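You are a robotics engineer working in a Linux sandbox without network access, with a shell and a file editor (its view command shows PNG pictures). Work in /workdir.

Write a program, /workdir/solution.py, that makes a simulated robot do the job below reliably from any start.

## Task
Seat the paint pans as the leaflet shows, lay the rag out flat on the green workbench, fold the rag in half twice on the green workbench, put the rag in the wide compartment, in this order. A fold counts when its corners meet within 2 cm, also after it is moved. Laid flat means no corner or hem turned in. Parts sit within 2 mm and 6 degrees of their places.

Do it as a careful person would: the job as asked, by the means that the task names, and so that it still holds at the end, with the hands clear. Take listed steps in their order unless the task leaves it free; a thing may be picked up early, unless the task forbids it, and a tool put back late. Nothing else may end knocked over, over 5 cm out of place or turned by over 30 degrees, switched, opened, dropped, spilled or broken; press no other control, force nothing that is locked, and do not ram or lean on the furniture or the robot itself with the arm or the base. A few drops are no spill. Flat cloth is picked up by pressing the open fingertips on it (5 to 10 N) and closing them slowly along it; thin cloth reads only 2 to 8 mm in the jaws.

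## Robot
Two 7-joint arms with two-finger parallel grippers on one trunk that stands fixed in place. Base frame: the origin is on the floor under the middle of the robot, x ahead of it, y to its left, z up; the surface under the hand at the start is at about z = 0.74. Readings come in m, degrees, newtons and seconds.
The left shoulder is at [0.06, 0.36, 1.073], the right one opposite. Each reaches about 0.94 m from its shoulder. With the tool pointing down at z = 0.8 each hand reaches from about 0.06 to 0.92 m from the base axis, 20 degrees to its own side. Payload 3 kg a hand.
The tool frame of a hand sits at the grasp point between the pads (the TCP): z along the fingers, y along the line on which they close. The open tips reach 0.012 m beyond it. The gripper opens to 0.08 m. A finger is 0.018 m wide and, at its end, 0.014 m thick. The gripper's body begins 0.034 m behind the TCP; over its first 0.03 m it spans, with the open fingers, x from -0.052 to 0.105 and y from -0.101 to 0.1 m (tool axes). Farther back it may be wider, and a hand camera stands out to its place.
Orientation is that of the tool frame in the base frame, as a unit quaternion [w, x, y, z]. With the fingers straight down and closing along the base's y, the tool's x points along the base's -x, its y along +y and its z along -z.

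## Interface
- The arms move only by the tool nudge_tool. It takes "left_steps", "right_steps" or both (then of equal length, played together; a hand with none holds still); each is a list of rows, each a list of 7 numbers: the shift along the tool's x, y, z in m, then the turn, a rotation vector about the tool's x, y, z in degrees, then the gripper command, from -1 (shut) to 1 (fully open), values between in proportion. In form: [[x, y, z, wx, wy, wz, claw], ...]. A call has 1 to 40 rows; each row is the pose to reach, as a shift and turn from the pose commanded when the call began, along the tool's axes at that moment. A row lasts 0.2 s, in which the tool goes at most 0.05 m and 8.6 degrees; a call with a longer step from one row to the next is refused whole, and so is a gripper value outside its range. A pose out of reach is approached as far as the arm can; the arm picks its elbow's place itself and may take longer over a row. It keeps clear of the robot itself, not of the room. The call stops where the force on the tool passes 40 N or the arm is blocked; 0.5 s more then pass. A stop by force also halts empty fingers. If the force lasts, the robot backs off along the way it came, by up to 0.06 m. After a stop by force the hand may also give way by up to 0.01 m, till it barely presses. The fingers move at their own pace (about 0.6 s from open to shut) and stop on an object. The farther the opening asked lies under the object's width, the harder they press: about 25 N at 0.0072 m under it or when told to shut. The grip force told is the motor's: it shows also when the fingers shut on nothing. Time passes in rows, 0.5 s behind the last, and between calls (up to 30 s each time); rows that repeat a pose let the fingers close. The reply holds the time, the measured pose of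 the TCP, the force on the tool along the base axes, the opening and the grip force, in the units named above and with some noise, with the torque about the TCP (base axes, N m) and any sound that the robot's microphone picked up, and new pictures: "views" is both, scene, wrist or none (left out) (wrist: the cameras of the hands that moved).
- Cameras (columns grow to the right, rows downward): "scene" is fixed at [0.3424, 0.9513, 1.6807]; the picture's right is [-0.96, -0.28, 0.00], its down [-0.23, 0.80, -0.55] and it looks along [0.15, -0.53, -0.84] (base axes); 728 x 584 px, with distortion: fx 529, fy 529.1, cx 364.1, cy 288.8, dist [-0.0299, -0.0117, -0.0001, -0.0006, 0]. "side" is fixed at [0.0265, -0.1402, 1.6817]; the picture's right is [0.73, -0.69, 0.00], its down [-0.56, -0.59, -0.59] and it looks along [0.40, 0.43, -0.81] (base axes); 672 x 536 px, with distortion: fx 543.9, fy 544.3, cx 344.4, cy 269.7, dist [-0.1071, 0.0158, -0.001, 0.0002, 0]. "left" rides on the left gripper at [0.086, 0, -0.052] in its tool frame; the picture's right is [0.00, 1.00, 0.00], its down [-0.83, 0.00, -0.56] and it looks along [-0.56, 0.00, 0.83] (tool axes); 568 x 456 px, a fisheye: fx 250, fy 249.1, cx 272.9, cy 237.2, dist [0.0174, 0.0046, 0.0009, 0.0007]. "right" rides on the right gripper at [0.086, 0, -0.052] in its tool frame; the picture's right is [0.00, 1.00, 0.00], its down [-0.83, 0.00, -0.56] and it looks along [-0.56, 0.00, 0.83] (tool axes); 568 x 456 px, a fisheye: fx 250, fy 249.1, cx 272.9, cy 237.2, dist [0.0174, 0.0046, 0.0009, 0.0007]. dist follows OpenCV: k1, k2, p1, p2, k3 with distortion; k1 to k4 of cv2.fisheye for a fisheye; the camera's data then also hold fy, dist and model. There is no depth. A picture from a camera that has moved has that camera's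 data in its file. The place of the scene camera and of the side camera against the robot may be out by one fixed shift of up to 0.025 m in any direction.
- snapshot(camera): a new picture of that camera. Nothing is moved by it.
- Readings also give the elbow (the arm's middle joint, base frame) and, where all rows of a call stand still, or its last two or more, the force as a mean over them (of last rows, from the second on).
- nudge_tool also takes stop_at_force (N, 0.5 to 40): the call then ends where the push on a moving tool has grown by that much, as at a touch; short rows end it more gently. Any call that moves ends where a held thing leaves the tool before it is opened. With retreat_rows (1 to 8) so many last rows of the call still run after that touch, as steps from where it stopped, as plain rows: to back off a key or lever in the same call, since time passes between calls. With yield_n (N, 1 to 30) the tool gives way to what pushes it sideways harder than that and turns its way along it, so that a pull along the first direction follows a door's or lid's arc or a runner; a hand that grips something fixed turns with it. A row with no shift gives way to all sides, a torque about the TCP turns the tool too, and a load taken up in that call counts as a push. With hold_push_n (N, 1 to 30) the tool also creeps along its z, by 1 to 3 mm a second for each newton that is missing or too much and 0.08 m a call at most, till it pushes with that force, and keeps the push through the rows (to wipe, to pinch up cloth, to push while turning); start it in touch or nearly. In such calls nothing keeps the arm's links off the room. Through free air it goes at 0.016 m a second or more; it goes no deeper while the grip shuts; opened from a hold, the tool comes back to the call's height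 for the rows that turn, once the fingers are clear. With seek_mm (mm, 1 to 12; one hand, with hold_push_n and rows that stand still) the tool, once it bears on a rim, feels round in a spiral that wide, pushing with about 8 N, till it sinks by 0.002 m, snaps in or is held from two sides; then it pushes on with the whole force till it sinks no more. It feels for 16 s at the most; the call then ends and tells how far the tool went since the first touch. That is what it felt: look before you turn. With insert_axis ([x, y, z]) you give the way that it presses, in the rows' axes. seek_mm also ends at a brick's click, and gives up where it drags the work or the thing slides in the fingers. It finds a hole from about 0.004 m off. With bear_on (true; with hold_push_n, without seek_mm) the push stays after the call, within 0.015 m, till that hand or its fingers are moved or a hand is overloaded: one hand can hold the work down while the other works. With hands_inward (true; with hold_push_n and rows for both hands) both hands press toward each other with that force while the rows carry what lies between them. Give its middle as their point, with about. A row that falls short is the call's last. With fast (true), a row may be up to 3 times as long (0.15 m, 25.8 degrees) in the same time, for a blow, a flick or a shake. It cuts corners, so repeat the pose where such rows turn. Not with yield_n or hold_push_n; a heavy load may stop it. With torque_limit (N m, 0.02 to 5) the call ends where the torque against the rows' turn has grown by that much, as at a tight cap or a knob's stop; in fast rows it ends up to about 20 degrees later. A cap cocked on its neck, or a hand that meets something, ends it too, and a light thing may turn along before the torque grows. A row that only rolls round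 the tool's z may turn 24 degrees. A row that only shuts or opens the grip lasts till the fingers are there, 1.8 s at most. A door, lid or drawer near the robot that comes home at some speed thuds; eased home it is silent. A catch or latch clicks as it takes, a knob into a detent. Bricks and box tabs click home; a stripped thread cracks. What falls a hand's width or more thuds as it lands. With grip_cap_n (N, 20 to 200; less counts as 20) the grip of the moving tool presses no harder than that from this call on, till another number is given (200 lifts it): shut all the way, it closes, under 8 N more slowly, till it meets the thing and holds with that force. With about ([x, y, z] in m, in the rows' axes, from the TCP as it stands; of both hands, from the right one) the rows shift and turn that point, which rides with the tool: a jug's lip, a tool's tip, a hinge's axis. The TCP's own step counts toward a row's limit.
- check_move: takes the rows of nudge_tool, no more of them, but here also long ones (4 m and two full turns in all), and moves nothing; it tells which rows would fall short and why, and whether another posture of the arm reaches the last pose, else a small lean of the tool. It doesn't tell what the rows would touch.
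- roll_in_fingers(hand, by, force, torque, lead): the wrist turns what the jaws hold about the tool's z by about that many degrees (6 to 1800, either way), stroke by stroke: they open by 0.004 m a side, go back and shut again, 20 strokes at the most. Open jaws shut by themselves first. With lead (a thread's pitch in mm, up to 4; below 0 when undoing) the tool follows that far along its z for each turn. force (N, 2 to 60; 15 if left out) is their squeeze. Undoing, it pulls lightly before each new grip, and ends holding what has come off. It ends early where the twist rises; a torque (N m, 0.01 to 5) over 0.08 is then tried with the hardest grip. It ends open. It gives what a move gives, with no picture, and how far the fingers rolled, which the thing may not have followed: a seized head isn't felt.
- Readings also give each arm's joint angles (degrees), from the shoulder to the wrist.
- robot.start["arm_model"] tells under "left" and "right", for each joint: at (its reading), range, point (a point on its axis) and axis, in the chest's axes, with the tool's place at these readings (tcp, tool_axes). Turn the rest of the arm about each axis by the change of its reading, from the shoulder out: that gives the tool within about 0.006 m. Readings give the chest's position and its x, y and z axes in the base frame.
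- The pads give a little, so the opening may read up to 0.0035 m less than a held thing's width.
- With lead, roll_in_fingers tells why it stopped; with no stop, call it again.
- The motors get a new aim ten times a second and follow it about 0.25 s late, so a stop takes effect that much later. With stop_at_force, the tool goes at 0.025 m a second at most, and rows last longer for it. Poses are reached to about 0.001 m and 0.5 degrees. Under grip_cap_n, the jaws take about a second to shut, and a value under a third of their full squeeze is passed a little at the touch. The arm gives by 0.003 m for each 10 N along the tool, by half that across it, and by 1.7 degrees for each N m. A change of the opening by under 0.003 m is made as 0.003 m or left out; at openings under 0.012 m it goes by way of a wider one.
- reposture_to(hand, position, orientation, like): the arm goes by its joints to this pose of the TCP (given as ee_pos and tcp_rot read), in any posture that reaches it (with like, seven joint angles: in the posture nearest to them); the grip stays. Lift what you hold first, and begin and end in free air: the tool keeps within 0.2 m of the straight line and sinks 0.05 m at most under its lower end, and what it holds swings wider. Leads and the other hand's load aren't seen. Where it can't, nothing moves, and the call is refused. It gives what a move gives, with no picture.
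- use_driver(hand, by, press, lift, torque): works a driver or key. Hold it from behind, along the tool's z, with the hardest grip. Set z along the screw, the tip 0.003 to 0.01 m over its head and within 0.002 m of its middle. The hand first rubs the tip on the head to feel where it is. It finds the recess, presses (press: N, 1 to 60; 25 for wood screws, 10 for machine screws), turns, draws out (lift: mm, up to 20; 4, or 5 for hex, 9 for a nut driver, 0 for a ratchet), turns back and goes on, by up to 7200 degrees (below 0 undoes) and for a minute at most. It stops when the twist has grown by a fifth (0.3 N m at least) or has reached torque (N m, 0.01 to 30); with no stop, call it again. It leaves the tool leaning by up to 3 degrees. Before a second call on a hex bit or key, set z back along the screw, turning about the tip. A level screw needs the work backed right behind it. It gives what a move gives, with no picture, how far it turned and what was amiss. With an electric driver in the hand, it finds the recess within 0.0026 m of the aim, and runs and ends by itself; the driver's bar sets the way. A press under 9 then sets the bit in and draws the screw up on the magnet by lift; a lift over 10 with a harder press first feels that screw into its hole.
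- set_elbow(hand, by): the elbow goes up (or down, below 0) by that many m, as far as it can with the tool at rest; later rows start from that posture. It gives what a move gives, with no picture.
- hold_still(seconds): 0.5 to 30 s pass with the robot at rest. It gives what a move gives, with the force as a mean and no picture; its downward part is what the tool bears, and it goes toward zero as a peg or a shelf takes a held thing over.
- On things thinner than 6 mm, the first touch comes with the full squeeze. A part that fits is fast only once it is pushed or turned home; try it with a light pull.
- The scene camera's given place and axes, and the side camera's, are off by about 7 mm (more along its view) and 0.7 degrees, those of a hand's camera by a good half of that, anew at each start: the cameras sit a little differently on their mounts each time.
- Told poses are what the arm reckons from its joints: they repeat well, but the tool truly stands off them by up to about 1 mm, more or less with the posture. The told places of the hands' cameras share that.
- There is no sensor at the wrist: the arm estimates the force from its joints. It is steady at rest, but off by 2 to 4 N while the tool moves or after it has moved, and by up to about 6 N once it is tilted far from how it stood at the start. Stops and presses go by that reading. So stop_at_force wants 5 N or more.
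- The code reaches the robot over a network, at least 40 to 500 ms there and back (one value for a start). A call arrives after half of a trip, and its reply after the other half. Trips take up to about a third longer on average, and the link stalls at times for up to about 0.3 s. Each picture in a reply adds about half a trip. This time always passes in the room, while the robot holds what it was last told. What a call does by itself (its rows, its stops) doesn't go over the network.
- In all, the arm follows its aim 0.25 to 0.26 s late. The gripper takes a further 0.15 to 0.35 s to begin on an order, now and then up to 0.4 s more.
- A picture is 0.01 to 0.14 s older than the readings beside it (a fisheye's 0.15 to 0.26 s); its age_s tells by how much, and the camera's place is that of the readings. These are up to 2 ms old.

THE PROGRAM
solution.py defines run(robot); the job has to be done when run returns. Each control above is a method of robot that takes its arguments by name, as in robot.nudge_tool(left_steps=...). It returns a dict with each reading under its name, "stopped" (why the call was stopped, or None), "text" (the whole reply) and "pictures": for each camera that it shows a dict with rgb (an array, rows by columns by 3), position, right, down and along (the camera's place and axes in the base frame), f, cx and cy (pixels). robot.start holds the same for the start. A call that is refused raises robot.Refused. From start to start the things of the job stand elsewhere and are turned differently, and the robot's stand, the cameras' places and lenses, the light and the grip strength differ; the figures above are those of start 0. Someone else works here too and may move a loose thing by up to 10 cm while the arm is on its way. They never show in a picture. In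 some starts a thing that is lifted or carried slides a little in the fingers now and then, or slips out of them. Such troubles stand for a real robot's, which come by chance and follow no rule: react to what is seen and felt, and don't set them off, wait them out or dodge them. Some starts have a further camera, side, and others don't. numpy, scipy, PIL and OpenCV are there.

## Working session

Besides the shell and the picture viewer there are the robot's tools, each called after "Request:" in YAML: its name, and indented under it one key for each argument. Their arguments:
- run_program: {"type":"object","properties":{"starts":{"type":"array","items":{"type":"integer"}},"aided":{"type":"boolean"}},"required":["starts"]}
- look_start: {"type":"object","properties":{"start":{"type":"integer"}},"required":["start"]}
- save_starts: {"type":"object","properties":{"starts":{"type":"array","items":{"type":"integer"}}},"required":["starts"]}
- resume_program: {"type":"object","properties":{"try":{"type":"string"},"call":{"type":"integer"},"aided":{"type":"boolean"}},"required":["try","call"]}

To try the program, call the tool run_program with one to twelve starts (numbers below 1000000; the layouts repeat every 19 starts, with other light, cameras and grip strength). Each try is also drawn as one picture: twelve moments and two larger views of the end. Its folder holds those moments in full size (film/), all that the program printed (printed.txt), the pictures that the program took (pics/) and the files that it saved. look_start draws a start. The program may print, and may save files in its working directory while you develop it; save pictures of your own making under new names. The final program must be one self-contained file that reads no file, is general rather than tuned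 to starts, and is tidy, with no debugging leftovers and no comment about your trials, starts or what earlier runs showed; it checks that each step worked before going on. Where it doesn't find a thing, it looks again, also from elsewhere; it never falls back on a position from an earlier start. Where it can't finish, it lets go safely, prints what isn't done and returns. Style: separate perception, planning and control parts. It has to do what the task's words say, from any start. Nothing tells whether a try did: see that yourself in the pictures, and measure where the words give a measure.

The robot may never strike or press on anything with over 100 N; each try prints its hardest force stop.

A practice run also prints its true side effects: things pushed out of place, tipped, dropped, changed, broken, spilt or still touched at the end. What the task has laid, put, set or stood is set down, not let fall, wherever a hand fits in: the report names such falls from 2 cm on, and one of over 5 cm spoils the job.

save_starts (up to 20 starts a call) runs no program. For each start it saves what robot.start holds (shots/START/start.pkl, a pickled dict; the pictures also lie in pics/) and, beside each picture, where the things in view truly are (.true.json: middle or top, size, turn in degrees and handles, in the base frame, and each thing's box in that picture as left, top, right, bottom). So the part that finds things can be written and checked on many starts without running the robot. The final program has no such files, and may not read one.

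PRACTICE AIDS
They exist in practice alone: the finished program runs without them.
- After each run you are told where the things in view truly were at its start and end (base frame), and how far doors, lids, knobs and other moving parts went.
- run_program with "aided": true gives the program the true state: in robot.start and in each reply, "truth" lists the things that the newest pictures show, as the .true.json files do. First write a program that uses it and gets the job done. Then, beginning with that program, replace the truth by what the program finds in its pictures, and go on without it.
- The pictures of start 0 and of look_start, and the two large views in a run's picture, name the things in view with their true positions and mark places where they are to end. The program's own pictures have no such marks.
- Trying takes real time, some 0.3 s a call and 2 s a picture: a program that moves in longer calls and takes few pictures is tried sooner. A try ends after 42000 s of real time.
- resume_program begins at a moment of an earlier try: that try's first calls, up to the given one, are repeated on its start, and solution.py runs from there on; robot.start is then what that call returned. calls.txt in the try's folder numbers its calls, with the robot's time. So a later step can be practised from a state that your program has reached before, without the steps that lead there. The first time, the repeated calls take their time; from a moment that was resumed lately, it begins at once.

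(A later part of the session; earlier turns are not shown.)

```bash
cd /workdir && ls && wc -l src/* && cat build.sh
```

```text
build.sh
closeups.py
corners.py
crop.py
dev
go.sh
last.py
lefts.py
looks.py
montage.py
pics
rawlooks.py
res.sh
runs
shots
show.py
solution.py
src
start0
v
    57 src/a_head.py
   125 src/b_geometry.py
    92 src/c_view.py
   262 src/d_paint.py
   234 src/e_rag.py
    62 src/f_tips.py
   182 src/g_plan_paint.py
   281 src/h_plan_rag.py
   186 src/i_plan_fold.py
   118 src/k_arms.py
   341 src/m_pans.py
   213 src/n_rag.py
   215 src/o_rag_work.py
    43 src/z_job.py
  2411 total
#!/bin/bash
# ./build.sh            -> final solution.py ;  ./build.sh dev/x.py -> with dev hooks
cd /workdir; if [ -z "$1" ]; then cat src/*.py > solution.py; else cat src/*.py dev/dbg.py "$@" > solution.py; fi; python -c "import ast;ast.parse(open('solution.py').read())"
```

```bash
cd /workdir && cat src/z_job.py src/o_rag_work.py
```

```text
# ======================================================================================
# The job
# ======================================================================================

def put_rag_away(rag, pans, rounds=8):
    """Lays the rag flat, folds it twice and stows it; begins again where one of these goes wrong."""
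    rag.locate_bench()
    carried = None
    for rounds_left in reversed(range(rounds)):
        try:
            if carried:
                rag.fetch(pans.sight_tray(), carried.hue)
                pans.seat_all()
                carried = None
            strip, way = rag.fold_once(*rag.lay_flat())
            pad, corner_heading = rag.fold_again(strip, way)
            if rounds_left and rag.tip_gap(pad, corner_heading) > MOST_GAP:
                raise Setback("the corners of the folded rag do not meet")
            tray = pans.sight_tray()
            rag.take_corners(pad, corner_heading)
            carried = pad
            rag.stow(tray)
            return
        except Setback as setback:
            reason = str(setback)
            rag.let_go()
    raise Unfinished(reason)


def run(robot):
    arms = Arms(robot)
    pans, rag = PanWork(arms, "left"), None
    try:
        arms.go("right", Pose(arms.shoulders["right"] + [0.39, 0.16, -0.05], 0.0))
        pans.run()
        rag = RagWork(arms, pans.board)
        put_rag_away(rag, pans)
        print("The pans are seated, and the rag lies folded in the wide compartment.")
    except Exception as trouble:
        (rag or pans).let_go()
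        print(f"Not done: {trouble}." + ("" if rag else " The rag has not been laid out, folded or stowed."))


# ======================================================================================
# Control: laying out, folding and stowing the rag
# ======================================================================================

class RagWork(RagHands):
    """Opens the rag out on the bench, folds it twice and lays it in the wide compartment."""

    MOST_STEPS, MOST_MENDS = 70, 10
    # Where the bench's right-hand edge is used.
    CORNER_SITE, STRIP_SITE, PAD_SITE = 0.28, 0.19, 0.125

    # Opening the rag out.

    def lay_flat(self):
        """Works on the rag till it lies flat. Gives it, and the way in which it was last drawn out."""
        progress, mends = Progress(), 0
        for _ in range(self.MOST_STEPS):
            cloth = self.look()
            mends += 1
            if is_flat(cloth):
                curled = curled_corners(cloth, self.view_from(self.over(self.spot + 0.22 * self.bench.frame.axes[:, 1])))
                if not curled or mends > self.MOST_MENDS:
                    return cloth, progress.drawn
                self.uncurl(cloth, curled)
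            elif turned_corners(cloth) and mends <= self.MOST_MENDS:
                self.turn_out(cloth, turned_corners(cloth))
            else:
                self.lay_anew(cloth, progress)
                mends = 0
        raise Unfinished("the rag does not lie flat")

    def lay_anew(self, cloth, progress):
        """Takes the rag up and draws it out over the bench."""
        pinch = plan_opening(cloth, progress, self.arms.shoulders, self.obstacles, self.touch_height())
        if pinch is None:
            raise Unfinished("the rag lies out of reach")
        if self.pinch(pinch.poses):
            progress.note_lay(cloth, pinch, self.lay_by_both(pinch) if len(pinch.poses) == 2 else self.lay_by_one(pinch))
        else:
            progress.missed += [pose.position for hand, pose in pinch.poses.items() if hand not in self.holding()]
            self.let_go()

    def guard_corner(self, cloth, corner, jut):
        """Turns the rag toward having a corner jut over the edge. Once it does, sets the right hand's fingers just
        over it and the left hand's on the rag, and gives the poses in which the left hand draws it back."""
        arms, edge = self.arms, self.edge(self.CORNER_SITE)
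        slide, juts = plan_corner_slide(cloth.middle, corner, jut, edge, self.touch_height())
        self.slide(slide)
        self.spot = slide.goal
        guard, draw = plan_corner_draw(jut, edge, self.touch_height())
        if not juts or not self.press({"right": guard, **draw.poses}):
            return []
        arms.slide("right", arms.pose("right").position + UP * 0.004)
        return draw.path(arms.pose("left"))

    def draw(self, path):
        self.arms.grip(["left"], None, rows=4, hold_push_n=self.FIRM_PUSH)
        self.arms.go("left", *path, rest=1, hold_push_n=self.FIRM_PUSH)

    def turn_out(self, cloth, corners):
        """Unfolds a turned-in corner by drawing it through between the edge and the fingers."""
        corner = min(corners, key=lambda corner: corner[1])
        path = self.guard_corner(cloth, corner, float(np.clip(2 * cloth.gaps([corner])[0], 0.036, 0.06)))
        if path:
            self.draw(path)
            self.rise(SIDES, 0.07)

    def uncurl(self, cloth, corners):
        """Takes the curl out of a corner by bending it down over the edge in two places."""
        path = self.guard_corner(cloth, min(corners, key=lambda corner: corner[1]), CURL_JUT)
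        if path:
            for stretch in (path[:2], path[2:]):
                self.arms.go("right", *plan_corner_bend(self.edge(self.CORNER_SITE)), step=0.008)
                self.draw(stretch)
            self.rise(SIDES, 0.07)

    def lay_by_one(self, pinch):
        """Draws the rag out along the bench with the one hand that holds it. Gives the way it was drawn."""
        arms = self.arms
        for hand in self.holding():
            self.rise(pinch.poses, max(0.0, self.bench.z + self.SAFE_HEIGHT - arms.pose(hand).position[2]))
            self.part_hands()
            self.make_room(hand)
            path, forward = plan_lone_lay(hand, pinch, arms.shoulders[hand], replace(self.bench.frame, origin=self.home))
            raised = arms.pose(hand).blend(path[0], 0.3).at(path[0].position[2])
            if self.carry({hand: [raised, path[0]]}, step=0.03, rest=5) and self.carry({hand: path[1:]}, step=0.018):
                self.spread([hand], forward)
                self.spot = self.home
                return forward
        self.let_go()
        return np.zeros(2)

    def lay_by_both(self, pinch):
        """Hangs the rag from both hands and draws it out, free edge first. Gives the way it was drawn."""
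        stations = HEM_LAY if pinch.is_hem else LONG_LAY
        taken = Hold.of({hand: self.arms.pose(hand) for hand in pinch.poses})
        way = 1 if pinch.outward @ toward(taken.angle) > 0 else -1
        hanging = replace(taken, middle=self.home + UP * stations[0][1], angle=self.board.yaw)
        lifted = taken.at(self.bench.z + 0.27)
        if not (self.rise(pinch.poses, 0.05) and self.carry(paths_of([lifted] + lifted.swung_to(hanging)), step=0.03)):
            return self.lay_by_one(pinch)
        half = self.tauten(hanging, RAG_SIDE / 2 - SETBACK if pinch.is_hem else 0.16)
        holds = replace(hanging, half=half, splay=0.0 if half > 0.07 else taken.splay).laying(stations, way, self.bench.z)
        if len(self.holding()) < 2 or not self.carry(paths_of(holds[:1]), step=0.025, rest=5):
            return self.lay_by_one(pinch)
        if not self.carry(paths_of(holds[1:]), step=0.015):
            self.arms.follow(paths_of(holds[-1:]), step=0.015)
        self.spread(pinch.poses, way * toward(hanging.angle))
        self.spot = self.home
        return way * toward(hanging.angle)

    def tauten(self, hold, most):
        """Draws the hands apart till the cloth between them is straight. Gives half of their distance."""
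        if hold.half > most - 0.008:
            return hold.half
        if self.arms.follow(paths_of([replace(hold, half=most - 0.003)]), step=0.005, stop_at_force=6):
            return most - 0.003
        return length(self.arms.pose("left").position - self.arms.pose("right").position) / 2 - 0.003

    # Folding.

    def fold_once(self, cloth, drawn):
        """Halves the flat rag. Gives the strip, and 1 if its fold lies toward the back of the bench or -1 if toward the front."""
        taken, way = plan_first_fold(cloth, drawn, self.touch_height())
        forward = way * toward(self.board.yaw)
        self.spot = self.home + at_height(0.04 * forward, 0.0)
        holds = replace(taken, middle=self.spot, angle=self.board.yaw).laying(FOLD_LAY, way, self.bench.z)
        lifted = taken.at(holds[0].middle[2])
        if not (self.pinch(taken.poses(0.05)) and self.carry(paths_of([lifted]), step=0.015)
                and self.carry(paths_of(lifted.swung_to(holds[0])), step=0.02, rest=5) and self.carry(paths_of(holds[1:]), step=0.015)):
            raise Setback("the rag is not folded")
        self.release(SIDES, forward)
        strip = self.look(2)
        if not has_shape(strip, RAG_SIDE, HALF_SIDE, 0.012):
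            raise Setback("the first fold is not true")
        return strip, way

    def fold_again(self, strip, way):
        """Turns the right-hand end of the strip over onto the other. Gives the pad, and the heading of its four corners."""
        arms, edge = self.arms, self.edge(self.STRIP_SITE)
        span = np.sort(side_lengths(strip.quad()))[2:].mean()
        for _ in range(5):
            line = strip_line(strip, way, edge)
            slide = plan_strip_slide(line, way, edge, self.touch_height(2))
            if slide is not None:
                self.slide(slide)
                self.spot = edge.to_base([STRIP_OFFSET * way, HALF_SIDE, 0.0])
            else:
                grasp = EdgeGrasp("right", on_edge(line, edge))
                self.travel({"left": self.over(line.origin, 0.33)})
                if self.take(grasp, 2):
                    break
            strip = self.look(2)
        else:
            raise Setback("the rag is not folded a second time")
        band = grasp.frame.moved([0.0, HALF_SIDE, 0.0])
        far_end = HALF_SIDE + Cloth(arms.look("left"), self.bench, 2).reach(band)
        self.travel({"left": self.aside("left", 0.5)})
        if not self.carry({"right": grasp.arc(far_end, span, -STRIP_DRIFT * way)}, step=0.012, rest=2):
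            raise Setback("the rag is not folded a second time")
        self.release(["right"], grasp.frame.axes[:2, 1])
        self.spot = band.to_base([STRIP_OFFSET * way, far_end - 1.5 * HALF_SIDE, 0.0])
        corner_heading, pad = grasp.frame.yaw + 90 + 45 * way, self.look(4, 0.3)
        self.tamp([max(pad.quad(), key=lambda corner: corner @ toward(corner_heading))], pad.middle, 4)
        pad = self.look(4, 0.3)
        if not has_shape(pad, HALF_SIDE, HALF_SIDE, 0.012):
            raise Setback("the second fold is not true")
        return pad, corner_heading

    # Stowing.

    def take_corners(self, pad, corner_heading):
        """Takes the pad into the left hand by its four corners, which holds them together."""
        edge = self.edge(self.PAD_SITE)
        self.travel({"right": self.aside("right", 0.75)})
        for _ in range(5):
            diagonal = pad_diagonal(pad, corner_heading)
            slide = plan_pad_slide(diagonal, edge, self.arms.shoulders["left"], self.touch_height(6))
            if slide is not None:
                self.slide(slide)
                self.spot, corner_heading = slide.goal, edge.yaw - 90
            elif self.take(plan_corner_grasp(on_edge(diagonal, edge), self.arms.shoulders["left"]), 4):
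                return
            pad = self.look(4, 0.3)
        raise Setback("the folded rag could not be taken up")

    def stow(self, tray):
        """Lays the held pad into the wide compartment."""
        taken, path = self.arms.pose("left"), plan_stow(tray)
        hanging = Pose(taken.position + self.bench.frame.axes @ [0.0, 0.1, 0.27], taken.yaw)
        lift = [taken.shifted(UP * 0.03), taken.blend(hanging, 0.5).shifted([0.0, -0.02, 0.02]), hanging]
        if (self.carry({"left": lift}, step=0.018, rest=3) and self.carry({"left": path[:1]}, step=0.03, rest=6)
                and self.carry({"left": path[1:]}, step=0.012, rest=1)):
            self.release(["left"], unit(path[-1].lean))
        floor = compartment(tray)
        pad = Cloth(self.view_from(self.over(floor.frame.origin, 0.3)), floor, 4, paleness)
        if pad.outline is None or not has_shape(pad, HALF_SIDE, HALF_SIDE, 0.02):
            raise Setback("the rag does not lie folded in the compartment")
        if self.tip_gap(pad, tray.yaw + 135) > MOST_GAP:
            raise Setback("the rag is in the compartment, but its corners do not meet")

    def fetch(self, tray, hue):
        """Takes the rag back onto the bench if it lies in the box."""
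        for _ in range(4):
            view = self.view_from(self.over(tray.to_base([0.03, 0.12, 0.0])))
            spot = max(fetching_spots(tray), key=lambda spot: cover(view, spot, hue))
            if cover(view, spot, hue) < 0.4:
                return
            pose = Pose(at_height(spot, spot[2] - self.bench.z + self.touch_height(4)), tray.yaw, opening=0.06)
            if self.pinch({"left": pose}):
                self.lay_by_one(Pinch({"left": pose}, tray.axes[:2, 1], 0.0))
            else:
                self.let_go()
```

```bash
cd /workdir && cat src/a_head.py src/n_rag.py src/i_plan_fold.py
```

```text
"""Seats the paint pans, then lays out, folds and stows the rag.

Parts: geometry, perception, planning, control, and the job that ties them together.
Lengths are in metres, angles in degrees, and places in the base frame unless said otherwise.
"""
from copy import copy
from dataclasses import dataclass, replace
from itertools import permutations, product, takewhile

import cv2
import numpy as np
from scipy import ndimage
from scipy.optimize import least_squares, linear_sum_assignment
from scipy.spatial.transform import Rotation

# The robot.
SIDES = {"left": 1, "right": -1}
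BENCH_GUESS = 0.74
MAX_OPENING = 0.08
TIP_REACH = 0.012
WRIST_LENGTH = 0.207
FINGER_WIDTH = 0.018
FINGER_PROFILE = ((0.0, 0.014), (0.015, 0.014), (0.031, 0.026), (0.046, 0.026))  # height, thickness
BODY_SPANS = (((-0.052, 0.035), (-0.101, 0.101)), ((0.035, 0.105), (-0.045, 0.045)))  # x, y
CAMERA_PLACE = np.array([0.086, 0.0, -0.052])
CAMERA_AXIS = np.array([-0.563, 0.0, 0.826])

# A pan, in a frame on the middle of its top face with x along its length.
PAN_SIZE = np.array([0.046, 0.028, 0.014])
PAINT_HALF = np.array([0.02125, 0.0123])

# The paint set, in the frame of the tray: on its top face, amid the swatches, x toward the leaflet.
# Each well lies behind the swatch of its colour; they are listed in the leaflet's order.
SWATCH_HALF = np.array([0.0061, 0.0128])
SWATCHES = np.array([[x, 0.034 * k, 0.0] for x in (0.051, -0.051) for k in range(-2, 3)])
WELLS = SWATCHES + [0.0348, 0.0001, 0.0]
WELL_HALF = np.array([0.0236, 0.0146])
TRAY_LOW, TRAY_HIGH = np.array([-0.084, -0.089]), np.array([0.144, 0.089])
BENCH_LEVEL, BOARD_LEVEL, FLOOR_LEVEL, RIM_LEVEL = -0.0205, -0.0115, -0.0055, 0.0125
COMPARTMENT_MIDDLE = np.array([0.030, 0.2105, FLOOR_LEVEL])
COMPARTMENT_HALF = np.array([0.113, 0.112])
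BOARD = (np.array([-0.227, -0.1325, BENCH_LEVEL]), np.array([0.163, 0.3675, BOARD_LEVEL]))
BOX = (np.array([-0.0925, -0.0975, BOARD_LEVEL]), np.array([0.1525, 0.3325, RIM_LEVEL]))
LEAFLET = (np.array([0.205, -0.17, BENCH_LEVEL]), np.array([0.45, 0.39, 0.2]))
RAIL_WIDTH, RAIL_LEVEL, WALL = 0.012, 0.0005, 0.009

# The rag.
RAG_SIDE = 0.315
SQUEEZED_LAYER, PRESSED_LAYER, LOOSE_LAYER = 0.0011, 0.00125, 0.002


class Unfinished(Exception):
    """A step could not be done."""


class Setback(Exception):
    """The rag has come out of shape or out of the fingers, and has to be laid out anew."""


# ======================================================================================
# Control: seeing and handling the rag
# ======================================================================================

class RagHands:
    """The looks, moves and grips of which the work on the rag is made."""

    SAFE_HEIGHT = 0.15
    LEAST_HOLD = 0.0008
    PUSH, FIRM_PUSH, GRIP = 7, 10, 60

    def __init__(self, arms, board):
        self.arms, self.board = arms, board
        self.obstacles = [Block(board, *pair) for pair in (BOARD, BOX, LEAFLET)]
        self.bench = None
        self.front = None
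        self.home = None
        self.spot = None

    # Moving and looking.

    def travel(self, goals):
        """Takes empty hands to their poses by way of a height that clears the rag."""
        paths, safe = {}, self.board.origin[2] + BENCH_LEVEL + self.SAFE_HEIGHT
        for hand, goal in goals.items():
            if self.arms.is_wound(hand):
                self.arms.unwind(hand, self.aside(hand))
            now = self.arms.pose(hand)
            paths[hand] = [now.at(max(now.position[2], safe)), goal.at(max(goal.position[2], safe)), goal]
        self.arms.follow(paths, rest=2)
        return all(self.arms.is_at(hand, goal) for hand, goal in goals.items())

    def wide_holds(self, poses):
        """The holds that swing both hands, well apart and facing each other, from square on to over these poses."""
        near = Hold.of(poses)
        wide = replace(near, half=max(near.half, 0.125), splay=0.0).at(self.bench.z + self.SAFE_HEIGHT)
        square = replace(wide, angle=wide.angle - np.sign(wide.angle) * max(0.0, abs(wide.angle) - 20))
        return [square] + square.swung_to(wide)

    def approach(self, poses):
        """Brings one hand or both to just over their poses. Tells whether they got there."""
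        hovers = {hand: pose.shifted(UP * 0.07) for hand, pose in poses.items()}
        if len(poses) == 1:
            self.make_room(*poses)
            return self.travel(hovers)
        holds = self.wide_holds(poses)
        if self.travel(holds[0].poses(poses["left"].opening)):
            self.arms.follow({hand: path + [hovers[hand]] for hand, path in paths_of(holds).items()}, rest=2)
        return all(self.arms.is_at(hand, hover) for hand, hover in hovers.items())

    def part_hands(self):
        """Swings hands that stand one behind the other back to their own sides."""
        poses = {hand: self.arms.pose(hand) for hand in self.arms.shoulders}
        if (poses["left"].position - poses["right"].position)[1] < 0.22:
            self.arms.follow(paths_of(self.wide_holds(poses)[::-1]))

    def aside(self, hand, distance=0.36):
        """A pose in which a hand is out of the other's way and out of its pictures."""
        return Pose(self.board.to_base([-0.1, BOARD[0][1] - 0.25 + distance * SIDES[hand], 0.26]), -30.0 * SIDES[hand])

    def is_aside(self, hand):
        beyond = self.arms.pose(hand).position - self.aside(hand).position
        return beyond[1] * SIDES[hand] > -0.03 and beyond[2] > -0.03

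    def make_room(self, hand):
        """Takes the other hand out of this one's way."""
        for other in set(SIDES) - {hand}:
            if not self.is_aside(other):
                self.travel({other: self.aside(other).opened(0.05)})

    def view_from(self, pose):
        self.travel({"left": pose} if self.is_aside("right") else {"left": pose, "right": self.aside("right")})
        return self.arms.look("left")

    def over(self, point, height=0.4):
        """The pose, within the left arm's reach, that best looks down on a point."""
        pose = overhead(point, height)
        offset = at_height(pose.position - self.arms.shoulders["left"], 0.0)
        return pose.shifted(-max(0.0, length(offset) - 0.69) * unit(offset))

    def locate_bench(self):
        """Finds the free part of the bench, and on it the home for the rag, in easy reach of both arms."""
        for x in (-0.08, 0.05, -0.15):
            view = self.view_from(self.over(self.board.to_base([x, BOARD[0][1] - 0.25, BENCH_LEVEL]), 0.42))
            self.bench = find_bench(view, self.board)
            if self.bench is not None:
                shoulder = self.bench.frame.to_local(self.arms.shoulders["left"])
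                self.front = max(self.bench.low[0], shoulder[0] + 0.225)
                self.home = self.spot = self.bench.place(max(shoulder[0] + 0.525, self.front + 0.24), self.bench.low[1] + 0.205)
                return
        raise Unfinished("the free part of the workbench was not found")

    def edge(self, site):
        """The frame on the bench's right-hand edge at a site, counted from as near the front as the arms work well."""
        return self.bench.edge(self.front + site)

    def look(self, layers=1, height=0.4):
        """Sees the whole rag from straight above."""
        elsewhere = iter(([0.0, 0.04, 0.0], [-0.14, 0.04, 0.0], [0.14, 0.04, 0.0]) * 2)
        for _ in range(6):
            pose = self.over(self.spot, height)
            cloth = Cloth(self.view_from(pose), self.bench, layers)
            if cloth.outline is None:
                self.spot, height = self.home + next(elsewhere), 0.44
                continue
            self.spot = at_height(cloth.middle, self.bench.z)
            if length(self.over(self.spot, height).position - pose.position) < (0.02 if cloth.cut_off else 0.06):
                return cloth
        raise Unfinished("the rag was not found on the workbench")

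    def tip_gap(self, pad, corner_heading):
        """How far apart the four tips of the folded rag lie."""
        corner = pad.corner_frame(corner_heading)
        return float(np.mean([Tips(self.view_from(pose), corner).gap for pose in plan_tip_views(corner)]))

    # Handling.

    def holding(self):
        return [hand for hand, opening in self.arms.openings.items() if opening == 0 and self.arms.width(hand) > self.LEAST_HOLD]

    def touch_height(self, layers=1):
        """The height of the TCP at which the fingertips are just clear of so many layers."""
        return self.bench.z + TIP_REACH + 0.006 + layers * PRESSED_LAYER

    def press(self, poses):
        """Sets the fingertips on the cloth. Tells whether the hands got there."""
        if not self.approach(poses):
            return False
        self.touch_down(poses, self.PUSH)
        return True

    def touch_down(self, poses, push):
        self.arms.follow({hand: [pose.shifted(UP * 0.006)] for hand, pose in poses.items()}, step=0.022)
        self.arms.grip(poses, None, rows=9, hold_push_n=push)

    def tamp(self, corners, middle, layers=1):
        """Presses corners down, so that one that stands up is laid outward."""
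        plans = [plan_tamp(corner, unit(middle - corner), self.arms.shoulders, self.touch_height(layers)) for corner in corners]
        for hand, path in sorted(plans, key=lambda plan: plan[0]):
            self.make_room(hand)
            if self.travel({hand: path[0]}):
                self.arms.go(hand, *path[1:], step=0.013)
                self.arms.grip([hand], None, rows=6, hold_push_n=self.PUSH)

    def pinch(self, poses):
        """Presses the open fingers on the cloth and shuts them, more firmly again after a miss. Tells whether all hands hold it."""
        if not self.press(poses):
            return False
        self.arms.grip(poses, 0.0, hold_push_n=self.PUSH, grip_cap_n=self.GRIP)
        for _ in range(2):
            for hand in sorted(set(poses) - set(self.holding())):
                self.arms.go(hand, poses[hand].shifted(UP * 0.015).opened(None))
                self.arms.grip([hand], poses[hand].opening)
                self.touch_down({hand: poses[hand]}, self.FIRM_PUSH)
                self.arms.grip([hand], 0.0, hold_push_n=self.FIRM_PUSH, grip_cap_n=self.GRIP)
        return set(self.holding()) == set(poses)

    def slide(self, slide):
        """Moves the cloth over the bench under the fingertips, which keeps its layers together."""
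        arms = self.arms
        if self.press(slide.poses):
            arms.follow({hand: slide.path(arms.pose(hand)) for hand in slide.poses}, rest=1, hold_push_n=self.PUSH)
        self.rise(slide.poses, 0.07)
        self.part_hands()

    def take(self, grasp, layers):
        """Grips cloth that juts over the edge. Tells whether just its layers are in the fingers, and backs out if not."""
        arms, hand, way_in = self.arms, grasp.hand, grasp.way_in()
        if not self.travel({hand: way_in[0]}):
            return False
        if arms.go(hand, *way_in[1:3], step=0.012, rest=1) and arms.go(hand, *way_in[3:], step=0.007, rest=1):
            arms.go(hand, *grasp.closing(), rest=2, grip_cap_n=self.GRIP)
            arms.grip([hand], 0.0, rows=4)
            if (layers - 0.5) * SQUEEZED_LAYER < arms.width(hand) < 2 * layers * SQUEEZED_LAYER:
                return True
            arms.go(hand, *grasp.closing()[-3::-1])
        arms.go(hand, *way_in[::-1], step=0.012)
        return False

    def carry(self, paths, **options):
        """Follows the paths with the rag. Tells whether all hands still hold it."""
        self.arms.follow(paths, **options)
        return set(paths) <= set(self.holding())

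    def rise(self, hands, height):
        return self.carry({hand: [self.arms.pose(hand).shifted(UP * height)] for hand in hands}, step=0.025)

    def spread(self, hands, forward, opening=0.05, onward=0.02):
        """Lets go on the bench so that the fingers smooth their pleat out toward the free edge."""
        arms = self.arms
        arms.grip(hands, None, rows=6, hold_push_n=5)
        strokes = [(width / 2, width) for width in np.linspace(0.012, opening, round(opening / 0.006))] + [(opening / 2 + onward, opening)]
        arms.follow({hand: [arms.pose(hand).shifted(at_height(forward * advance, 0.0)).opened(width)
                            for advance, width in strokes] for hand in hands}, step=0.008, rest=2, hold_push_n=5)
        self.rise(hands, 0.08)

    def release(self, hands, forward):
        """Opens the fingers a little while drawing them off the cloth, whose held edge then drops flat."""
        self.arms.follow({hand: [self.arms.pose(hand).shifted(at_height(advance * forward, rise)).opened(opening)
                                 for advance, rise, opening in RELEASE] for hand in hands}, step=0.01)
        self.rise(hands, 0.07)

    def let_go(self):
        """Lowers what the hands still hold onto the bench, opens them and takes them clear."""
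        arms, hands = self.arms, list(self.arms.shoulders)
        lowered = {hand: [arms.pose(hand).at(min(arms.pose(hand).position[2], self.bench.z + 0.05))] for hand in self.holding()}
        if lowered:
            arms.follow(lowered, step=0.02)
        arms.grip(hands, 0.05)
        self.rise(hands, 0.06)
        self.part_hands()


# ======================================================================================
# Planning: sliding, folding and stowing the rag
# ======================================================================================

# The first fold hangs the rag by its middle line and lays it down: advance, height, lean.
FOLD_LAY = ((-0.24, 0.192, 15), (-0.228, 0.172, 15), (-0.09, 0.148, 5), (-0.04, 0.12, 5), (0.02, 0.06, 10), (0.07, 0.03, 20))
# The second fold turns one end over like a page: share of the way, height, outward lean.
FOLD_ARC = ((0.04, 0.03, 30), (0.25, 0.075, 15), (0.5, 0.09, 0), (0.75, 0.065, -15), (0.92, 0.03, -25), (1.0, 0.016, -25))
# The folded rag hangs by its four corners and is laid along a diagonal of the compartment.
STOW_LAY = ((-0.146, 0.25, 15), (-0.136, 0.205, 15), (-0.046, 0.165, 25), (0.024, 0.09, 30), (0.061, 0.046, 30))
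# Where the under fingertip holds cloth that juts over the bench's edge: inward, height.
EDGE_HOLD = (-0.006, 0.002)
RELEASE = ((0.005, 0.0, 0.02), (0.015, 0.002, 0.03), (0.02, 0.005, 0.03), (0.05, 0.03, 0.03))  # advance, rise, opening
RELEASE_CREEP = 0.002
HALF_SIDE, HALF_DIAGONAL = RAG_SIDE / 2, RAG_SIDE / np.sqrt(2)
SLIDE_OPENING = 0.07
MOST_GAP = 0.0195
CURL_JUT, STRIP_JUT, PAD_JUT = 0.034, 0.028, 0.038
# The top half of the first fold comes out this much too long.
FOLD_EXCESS = 0.006
# Toward its open side: where the strip is taken, and how far the taken end is led as it turns over.
STRIP_OFFSET, STRIP_DRIFT = 0.012, 0.004


@dataclass(frozen=True)
class Slide:
    """A move of cloth over the bench under pressing fingers: a pivot goes to a goal, and all turns about it."""
    poses: dict
    pivot: np.ndarray
    goal: np.ndarray
    turn: float

    def path(self, pose):
        """The poses, a short step apart, of a hand that sets out from this one."""
        shift = at_height(self.goal - self.pivot, 0.0)
        radius = max(length((start.position - self.pivot)[:2]) for start in self.poses.values())
        count = 1 + int(max((length(shift) + radius * np.radians(abs(self.turn))) / 0.008, abs(self.turn) / 5))
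        return [replace(pose, position=self.pivot + share * shift + turned(UP * share * self.turn) @ (pose.position - self.pivot),
                        yaw=pose.yaw + share * self.turn) for share in np.arange(1, count + 1) / count]


@dataclass(frozen=True)
class EdgeGrasp:
    """A grasp of cloth that juts over the bench's edge, with one finger under it and one over it.

    Its frame lies on the edge, with y along the cloth. The hand leans outward, and by its swing along the edge.
    """
    hand: str
    frame: Frame
    lean: float = 35.0
    swing: float = 0.0

    def pose(self, inward, height, lean, opening=None):
        """The pose with the tip of the under finger at this place."""
        pose = Pose(np.zeros(3), self.frame.yaw, (self.frame.axes @ [self.swing, -lean, 0.0])[:2], opening)
        _, closing, along = pose.frame.axes.T
        return pose.shifted(self.frame.to_base([0.0, inward, height]) - TIP_REACH * along + closing * (opening or 0.002) / 2)

    def way_in(self):
        """The poses that take the under finger round the edge, as deep as the other one allows."""
        depth = 0.01 - MAX_OPENING * np.sin(np.radians(self.lean))
        places = ((-0.048, 0.05), (-0.048, depth), (-0.014, depth), (-0.01, -0.01), EDGE_HOLD)
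        return [self.pose(*place, self.lean, MAX_OPENING) for place in places]

    def closing(self):
        """The poses that shut the fingers while the under one stands still."""
        return [self.pose(*EDGE_HOLD, self.lean, opening) for opening in (*np.linspace(0.072, 0.014, 8), 0.0, 0.0)]

    def arc(self, far_end, span, drift):
        """The poses that bring the held end of a strip of this span onto its far end, which lies so far inward."""
        start = EDGE_HOLD[0]
        way = 2 * (far_end - start) - span - RELEASE_CREEP
        return [self.pose(start + share * way, height, lean).shifted(share * drift * self.frame.axes[:, 0])
                for share, height, lean in FOLD_ARC]


def has_shape(cloth, long, short, slack):
    """Whether the rag's outline is a rectangle with these sides, so that its layers lie true on each other."""
    quad = cloth.quad()
    misfit = abs(np.sort(side_lengths(quad)) - [short, short, long, long]).max()
    return misfit < slack and skew(quad) < 0.015 and cloth.size > 0.92 * long * short


def plan_tip_views(corner):
    """The poses that look closely at a corner from outside: aslant, and steeply."""
    target, yaw = corner.to_base([0.0085, 0.0, 0.004]), wrapped(corner.yaw, -90)
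    return [viewpoint(target, yaw, pitch, distance) for pitch, distance in ((-15, 0.125), (26, 0.15))]


def plan_corner_slide(middle, corner, jut, edge, z):
    """The next turn of the open rag toward having this corner jut over the edge, and whether it is the last."""
    middle = at_height(middle, z)
    angle = wrapped(heading(corner - middle[:2]) + 90, edge.yaw)
    if abs(angle - edge.yaw) < 60:
        goal = edge.to_base([0.0, length(corner - middle[:2]) - jut, 0.0])
        return Slide(Hold(middle, angle, 0.145).poses(SLIDE_OPENING), middle, goal, edge.yaw - angle), True
    way = np.sign(edge.yaw - angle)
    start = wrapped(angle, edge.yaw - 15 * way, 90)
    goal = edge.to_base([0.03, HALF_DIAGONAL + 0.02, 0.0])
    return Slide(Hold(middle, start, 0.145).poses(SLIDE_OPENING), middle, goal, edge.yaw + 45 * way - start), False


def plan_corner_draw(jut, edge, z):
    """The pose of shut fingers that guard a jutting corner, and the slide that draws it through under them."""
    guard = Pose(at_height(edge.to_base([0.0, 0.007, 0.0]), z), edge.yaw + 90, opening=0.0)
    pull = Pose(at_height(edge.to_base([0.0, 2 * HALF_DIAGONAL - jut - 0.065, 0.0]), z), edge.yaw - 90, opening=0.045)
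    return guard, Slide({"left": pull}, pull.position, pull.position + (jut + 0.022) * edge.axes[:, 1], 0.0)


def plan_corner_bend(edge):
    """The poses in which shut fingers push a jutting corner down just beyond the edge, and rise again."""
    return [Pose(edge.to_base([0.0, -0.0145, TIP_REACH + height]), edge.yaw + 90) for height in (0.006, -0.006, -0.006, 0.025)]


def plan_first_fold(cloth, drawn, z):
    """The hold on the ends of the line along which the rag is halved, and the way to lay it: 1 forward, -1 backward.

    The hem that was last held comes to lie underneath.
    """
    quad = cloth.quad()
    middles = (quad + np.roll(quad, 1, axis=0)) / 2
    holds = [Hold(at_height((a + b) / 2, z), wrapped(heading(a - b) - 90, 0.0, 180), length(a - b) / 2 - SETBACK)
             for a, b in (middles[::2], middles[1::2])]
    hold = min(holds, key=lambda hold: abs(hold.angle))
    way = -1 if drawn @ toward(hold.angle) < 0 else 1
    return replace(hold, middle=hold.middle - at_height(way * FOLD_EXCESS / 2 * toward(hold.angle), 0.0)), way


def strip_line(strip, way, edge):
    """The frame at the far end of the once folded rag, on the line along which it is taken."""
    frame = strip.frame(edge.yaw)
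    return frame.moved([-STRIP_OFFSET * way, strip.reach(frame), 0.0])


def plan_strip_slide(line, way, edge, z):
    """The slide that lets the near end of the strip jut over the edge, or None if it does."""
    goal = edge.to_base([0.0, RAG_SIDE - STRIP_JUT, 0.0])
    off = edge.to_local(line.to_base([0.0, -RAG_SIDE, 0.0])) + [0.0, STRIP_JUT, 0.0]
    if abs(off[0]) < 0.015 and abs(off[1]) < 0.007 and abs(line.yaw - edge.yaw) < 4:
        return None
    hold = Hold(at_height(line.to_base([STRIP_OFFSET * way, -HALF_SIDE, 0.0]), z), line.yaw, 0.095)
    return Slide(hold.poses(SLIDE_OPENING), line.origin, goal, edge.yaw - line.yaw)


def on_edge(frame, edge):
    """The frame moved along its y to where it meets the edge."""
    return frame.moved([0.0, -edge.to_local(frame.origin)[1] / (frame.axes[:, 1] @ edge.axes[:, 1]), 0.0])


def pad_diagonal(pad, corner_heading):
    """The frame in the middle of the twice folded rag whose y points away from its four corners."""
    return pad.frame(corner_heading + 45).moved(np.zeros(3), UP * 45)


def plan_pad_slide(diagonal, edge, shoulder, z):
    """The slide that lets the four corners jut over the edge, or None if they do."""
    goal, turn = edge.to_base([0.0, HALF_DIAGONAL / 2 - PAD_JUT, 0.0]), wrapped(edge.yaw - diagonal.yaw)
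    off = edge.to_local(diagonal.origin) - edge.to_local(goal)
    if abs(off[0]) < 0.015 and abs(off[1]) < 0.006 and abs(turn) < 6:
        return None
    yaw = wrapped(diagonal.yaw + 45, heading(goal - shoulder) - 45 - turn / 2, 90)
    return Slide({"left": Pose(at_height(diagonal.origin, z), yaw, opening=SLIDE_OPENING)}, diagonal.origin, goal, turn)


def plan_corner_grasp(frame, shoulder):
    """The left hand's grasp of the four corners, leaning outward as far as its arm reaches."""
    grasps = [EdgeGrasp("left", frame, lean, swing) for lean, swing in ((35, -10), (33, -13), (30, -15), (27, -15))]
    return next((grasp for grasp in grasps if length(grasp.way_in()[1].backed(WRIST_LENGTH).position - shoulder) < 0.79), grasps[-1])


def compartment(tray):
    return Area(tray.moved(COMPARTMENT_MIDDLE), -COMPARTMENT_HALF, COMPARTMENT_HALF)


def plan_stow(tray):
    """The poses that lay the hanging pad into the compartment, toward the corner nearest the left arm."""
    line = compartment(tray).frame.moved(np.zeros(3), UP * 135)
    return [Pose(line.to_base([advance, 0.0, height]), line.yaw - 270, lean * toward(line.yaw)) for advance, height, lean in STOW_LAY]


def fetching_spots(tray):
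    """Places in the box where both fingers can close on level ground: in the wide compartment, and along the rows of pans."""
    floor = [tray.to_base(COMPARTMENT_MIDDLE + [x, y, 0.0]) for x, y in product(np.linspace(-0.05, 0.05, 5), repeat=2)]
    return floor + [seat_frame(tray, well).origin for well in (1, 2, 3, 6, 7, 8)]
```

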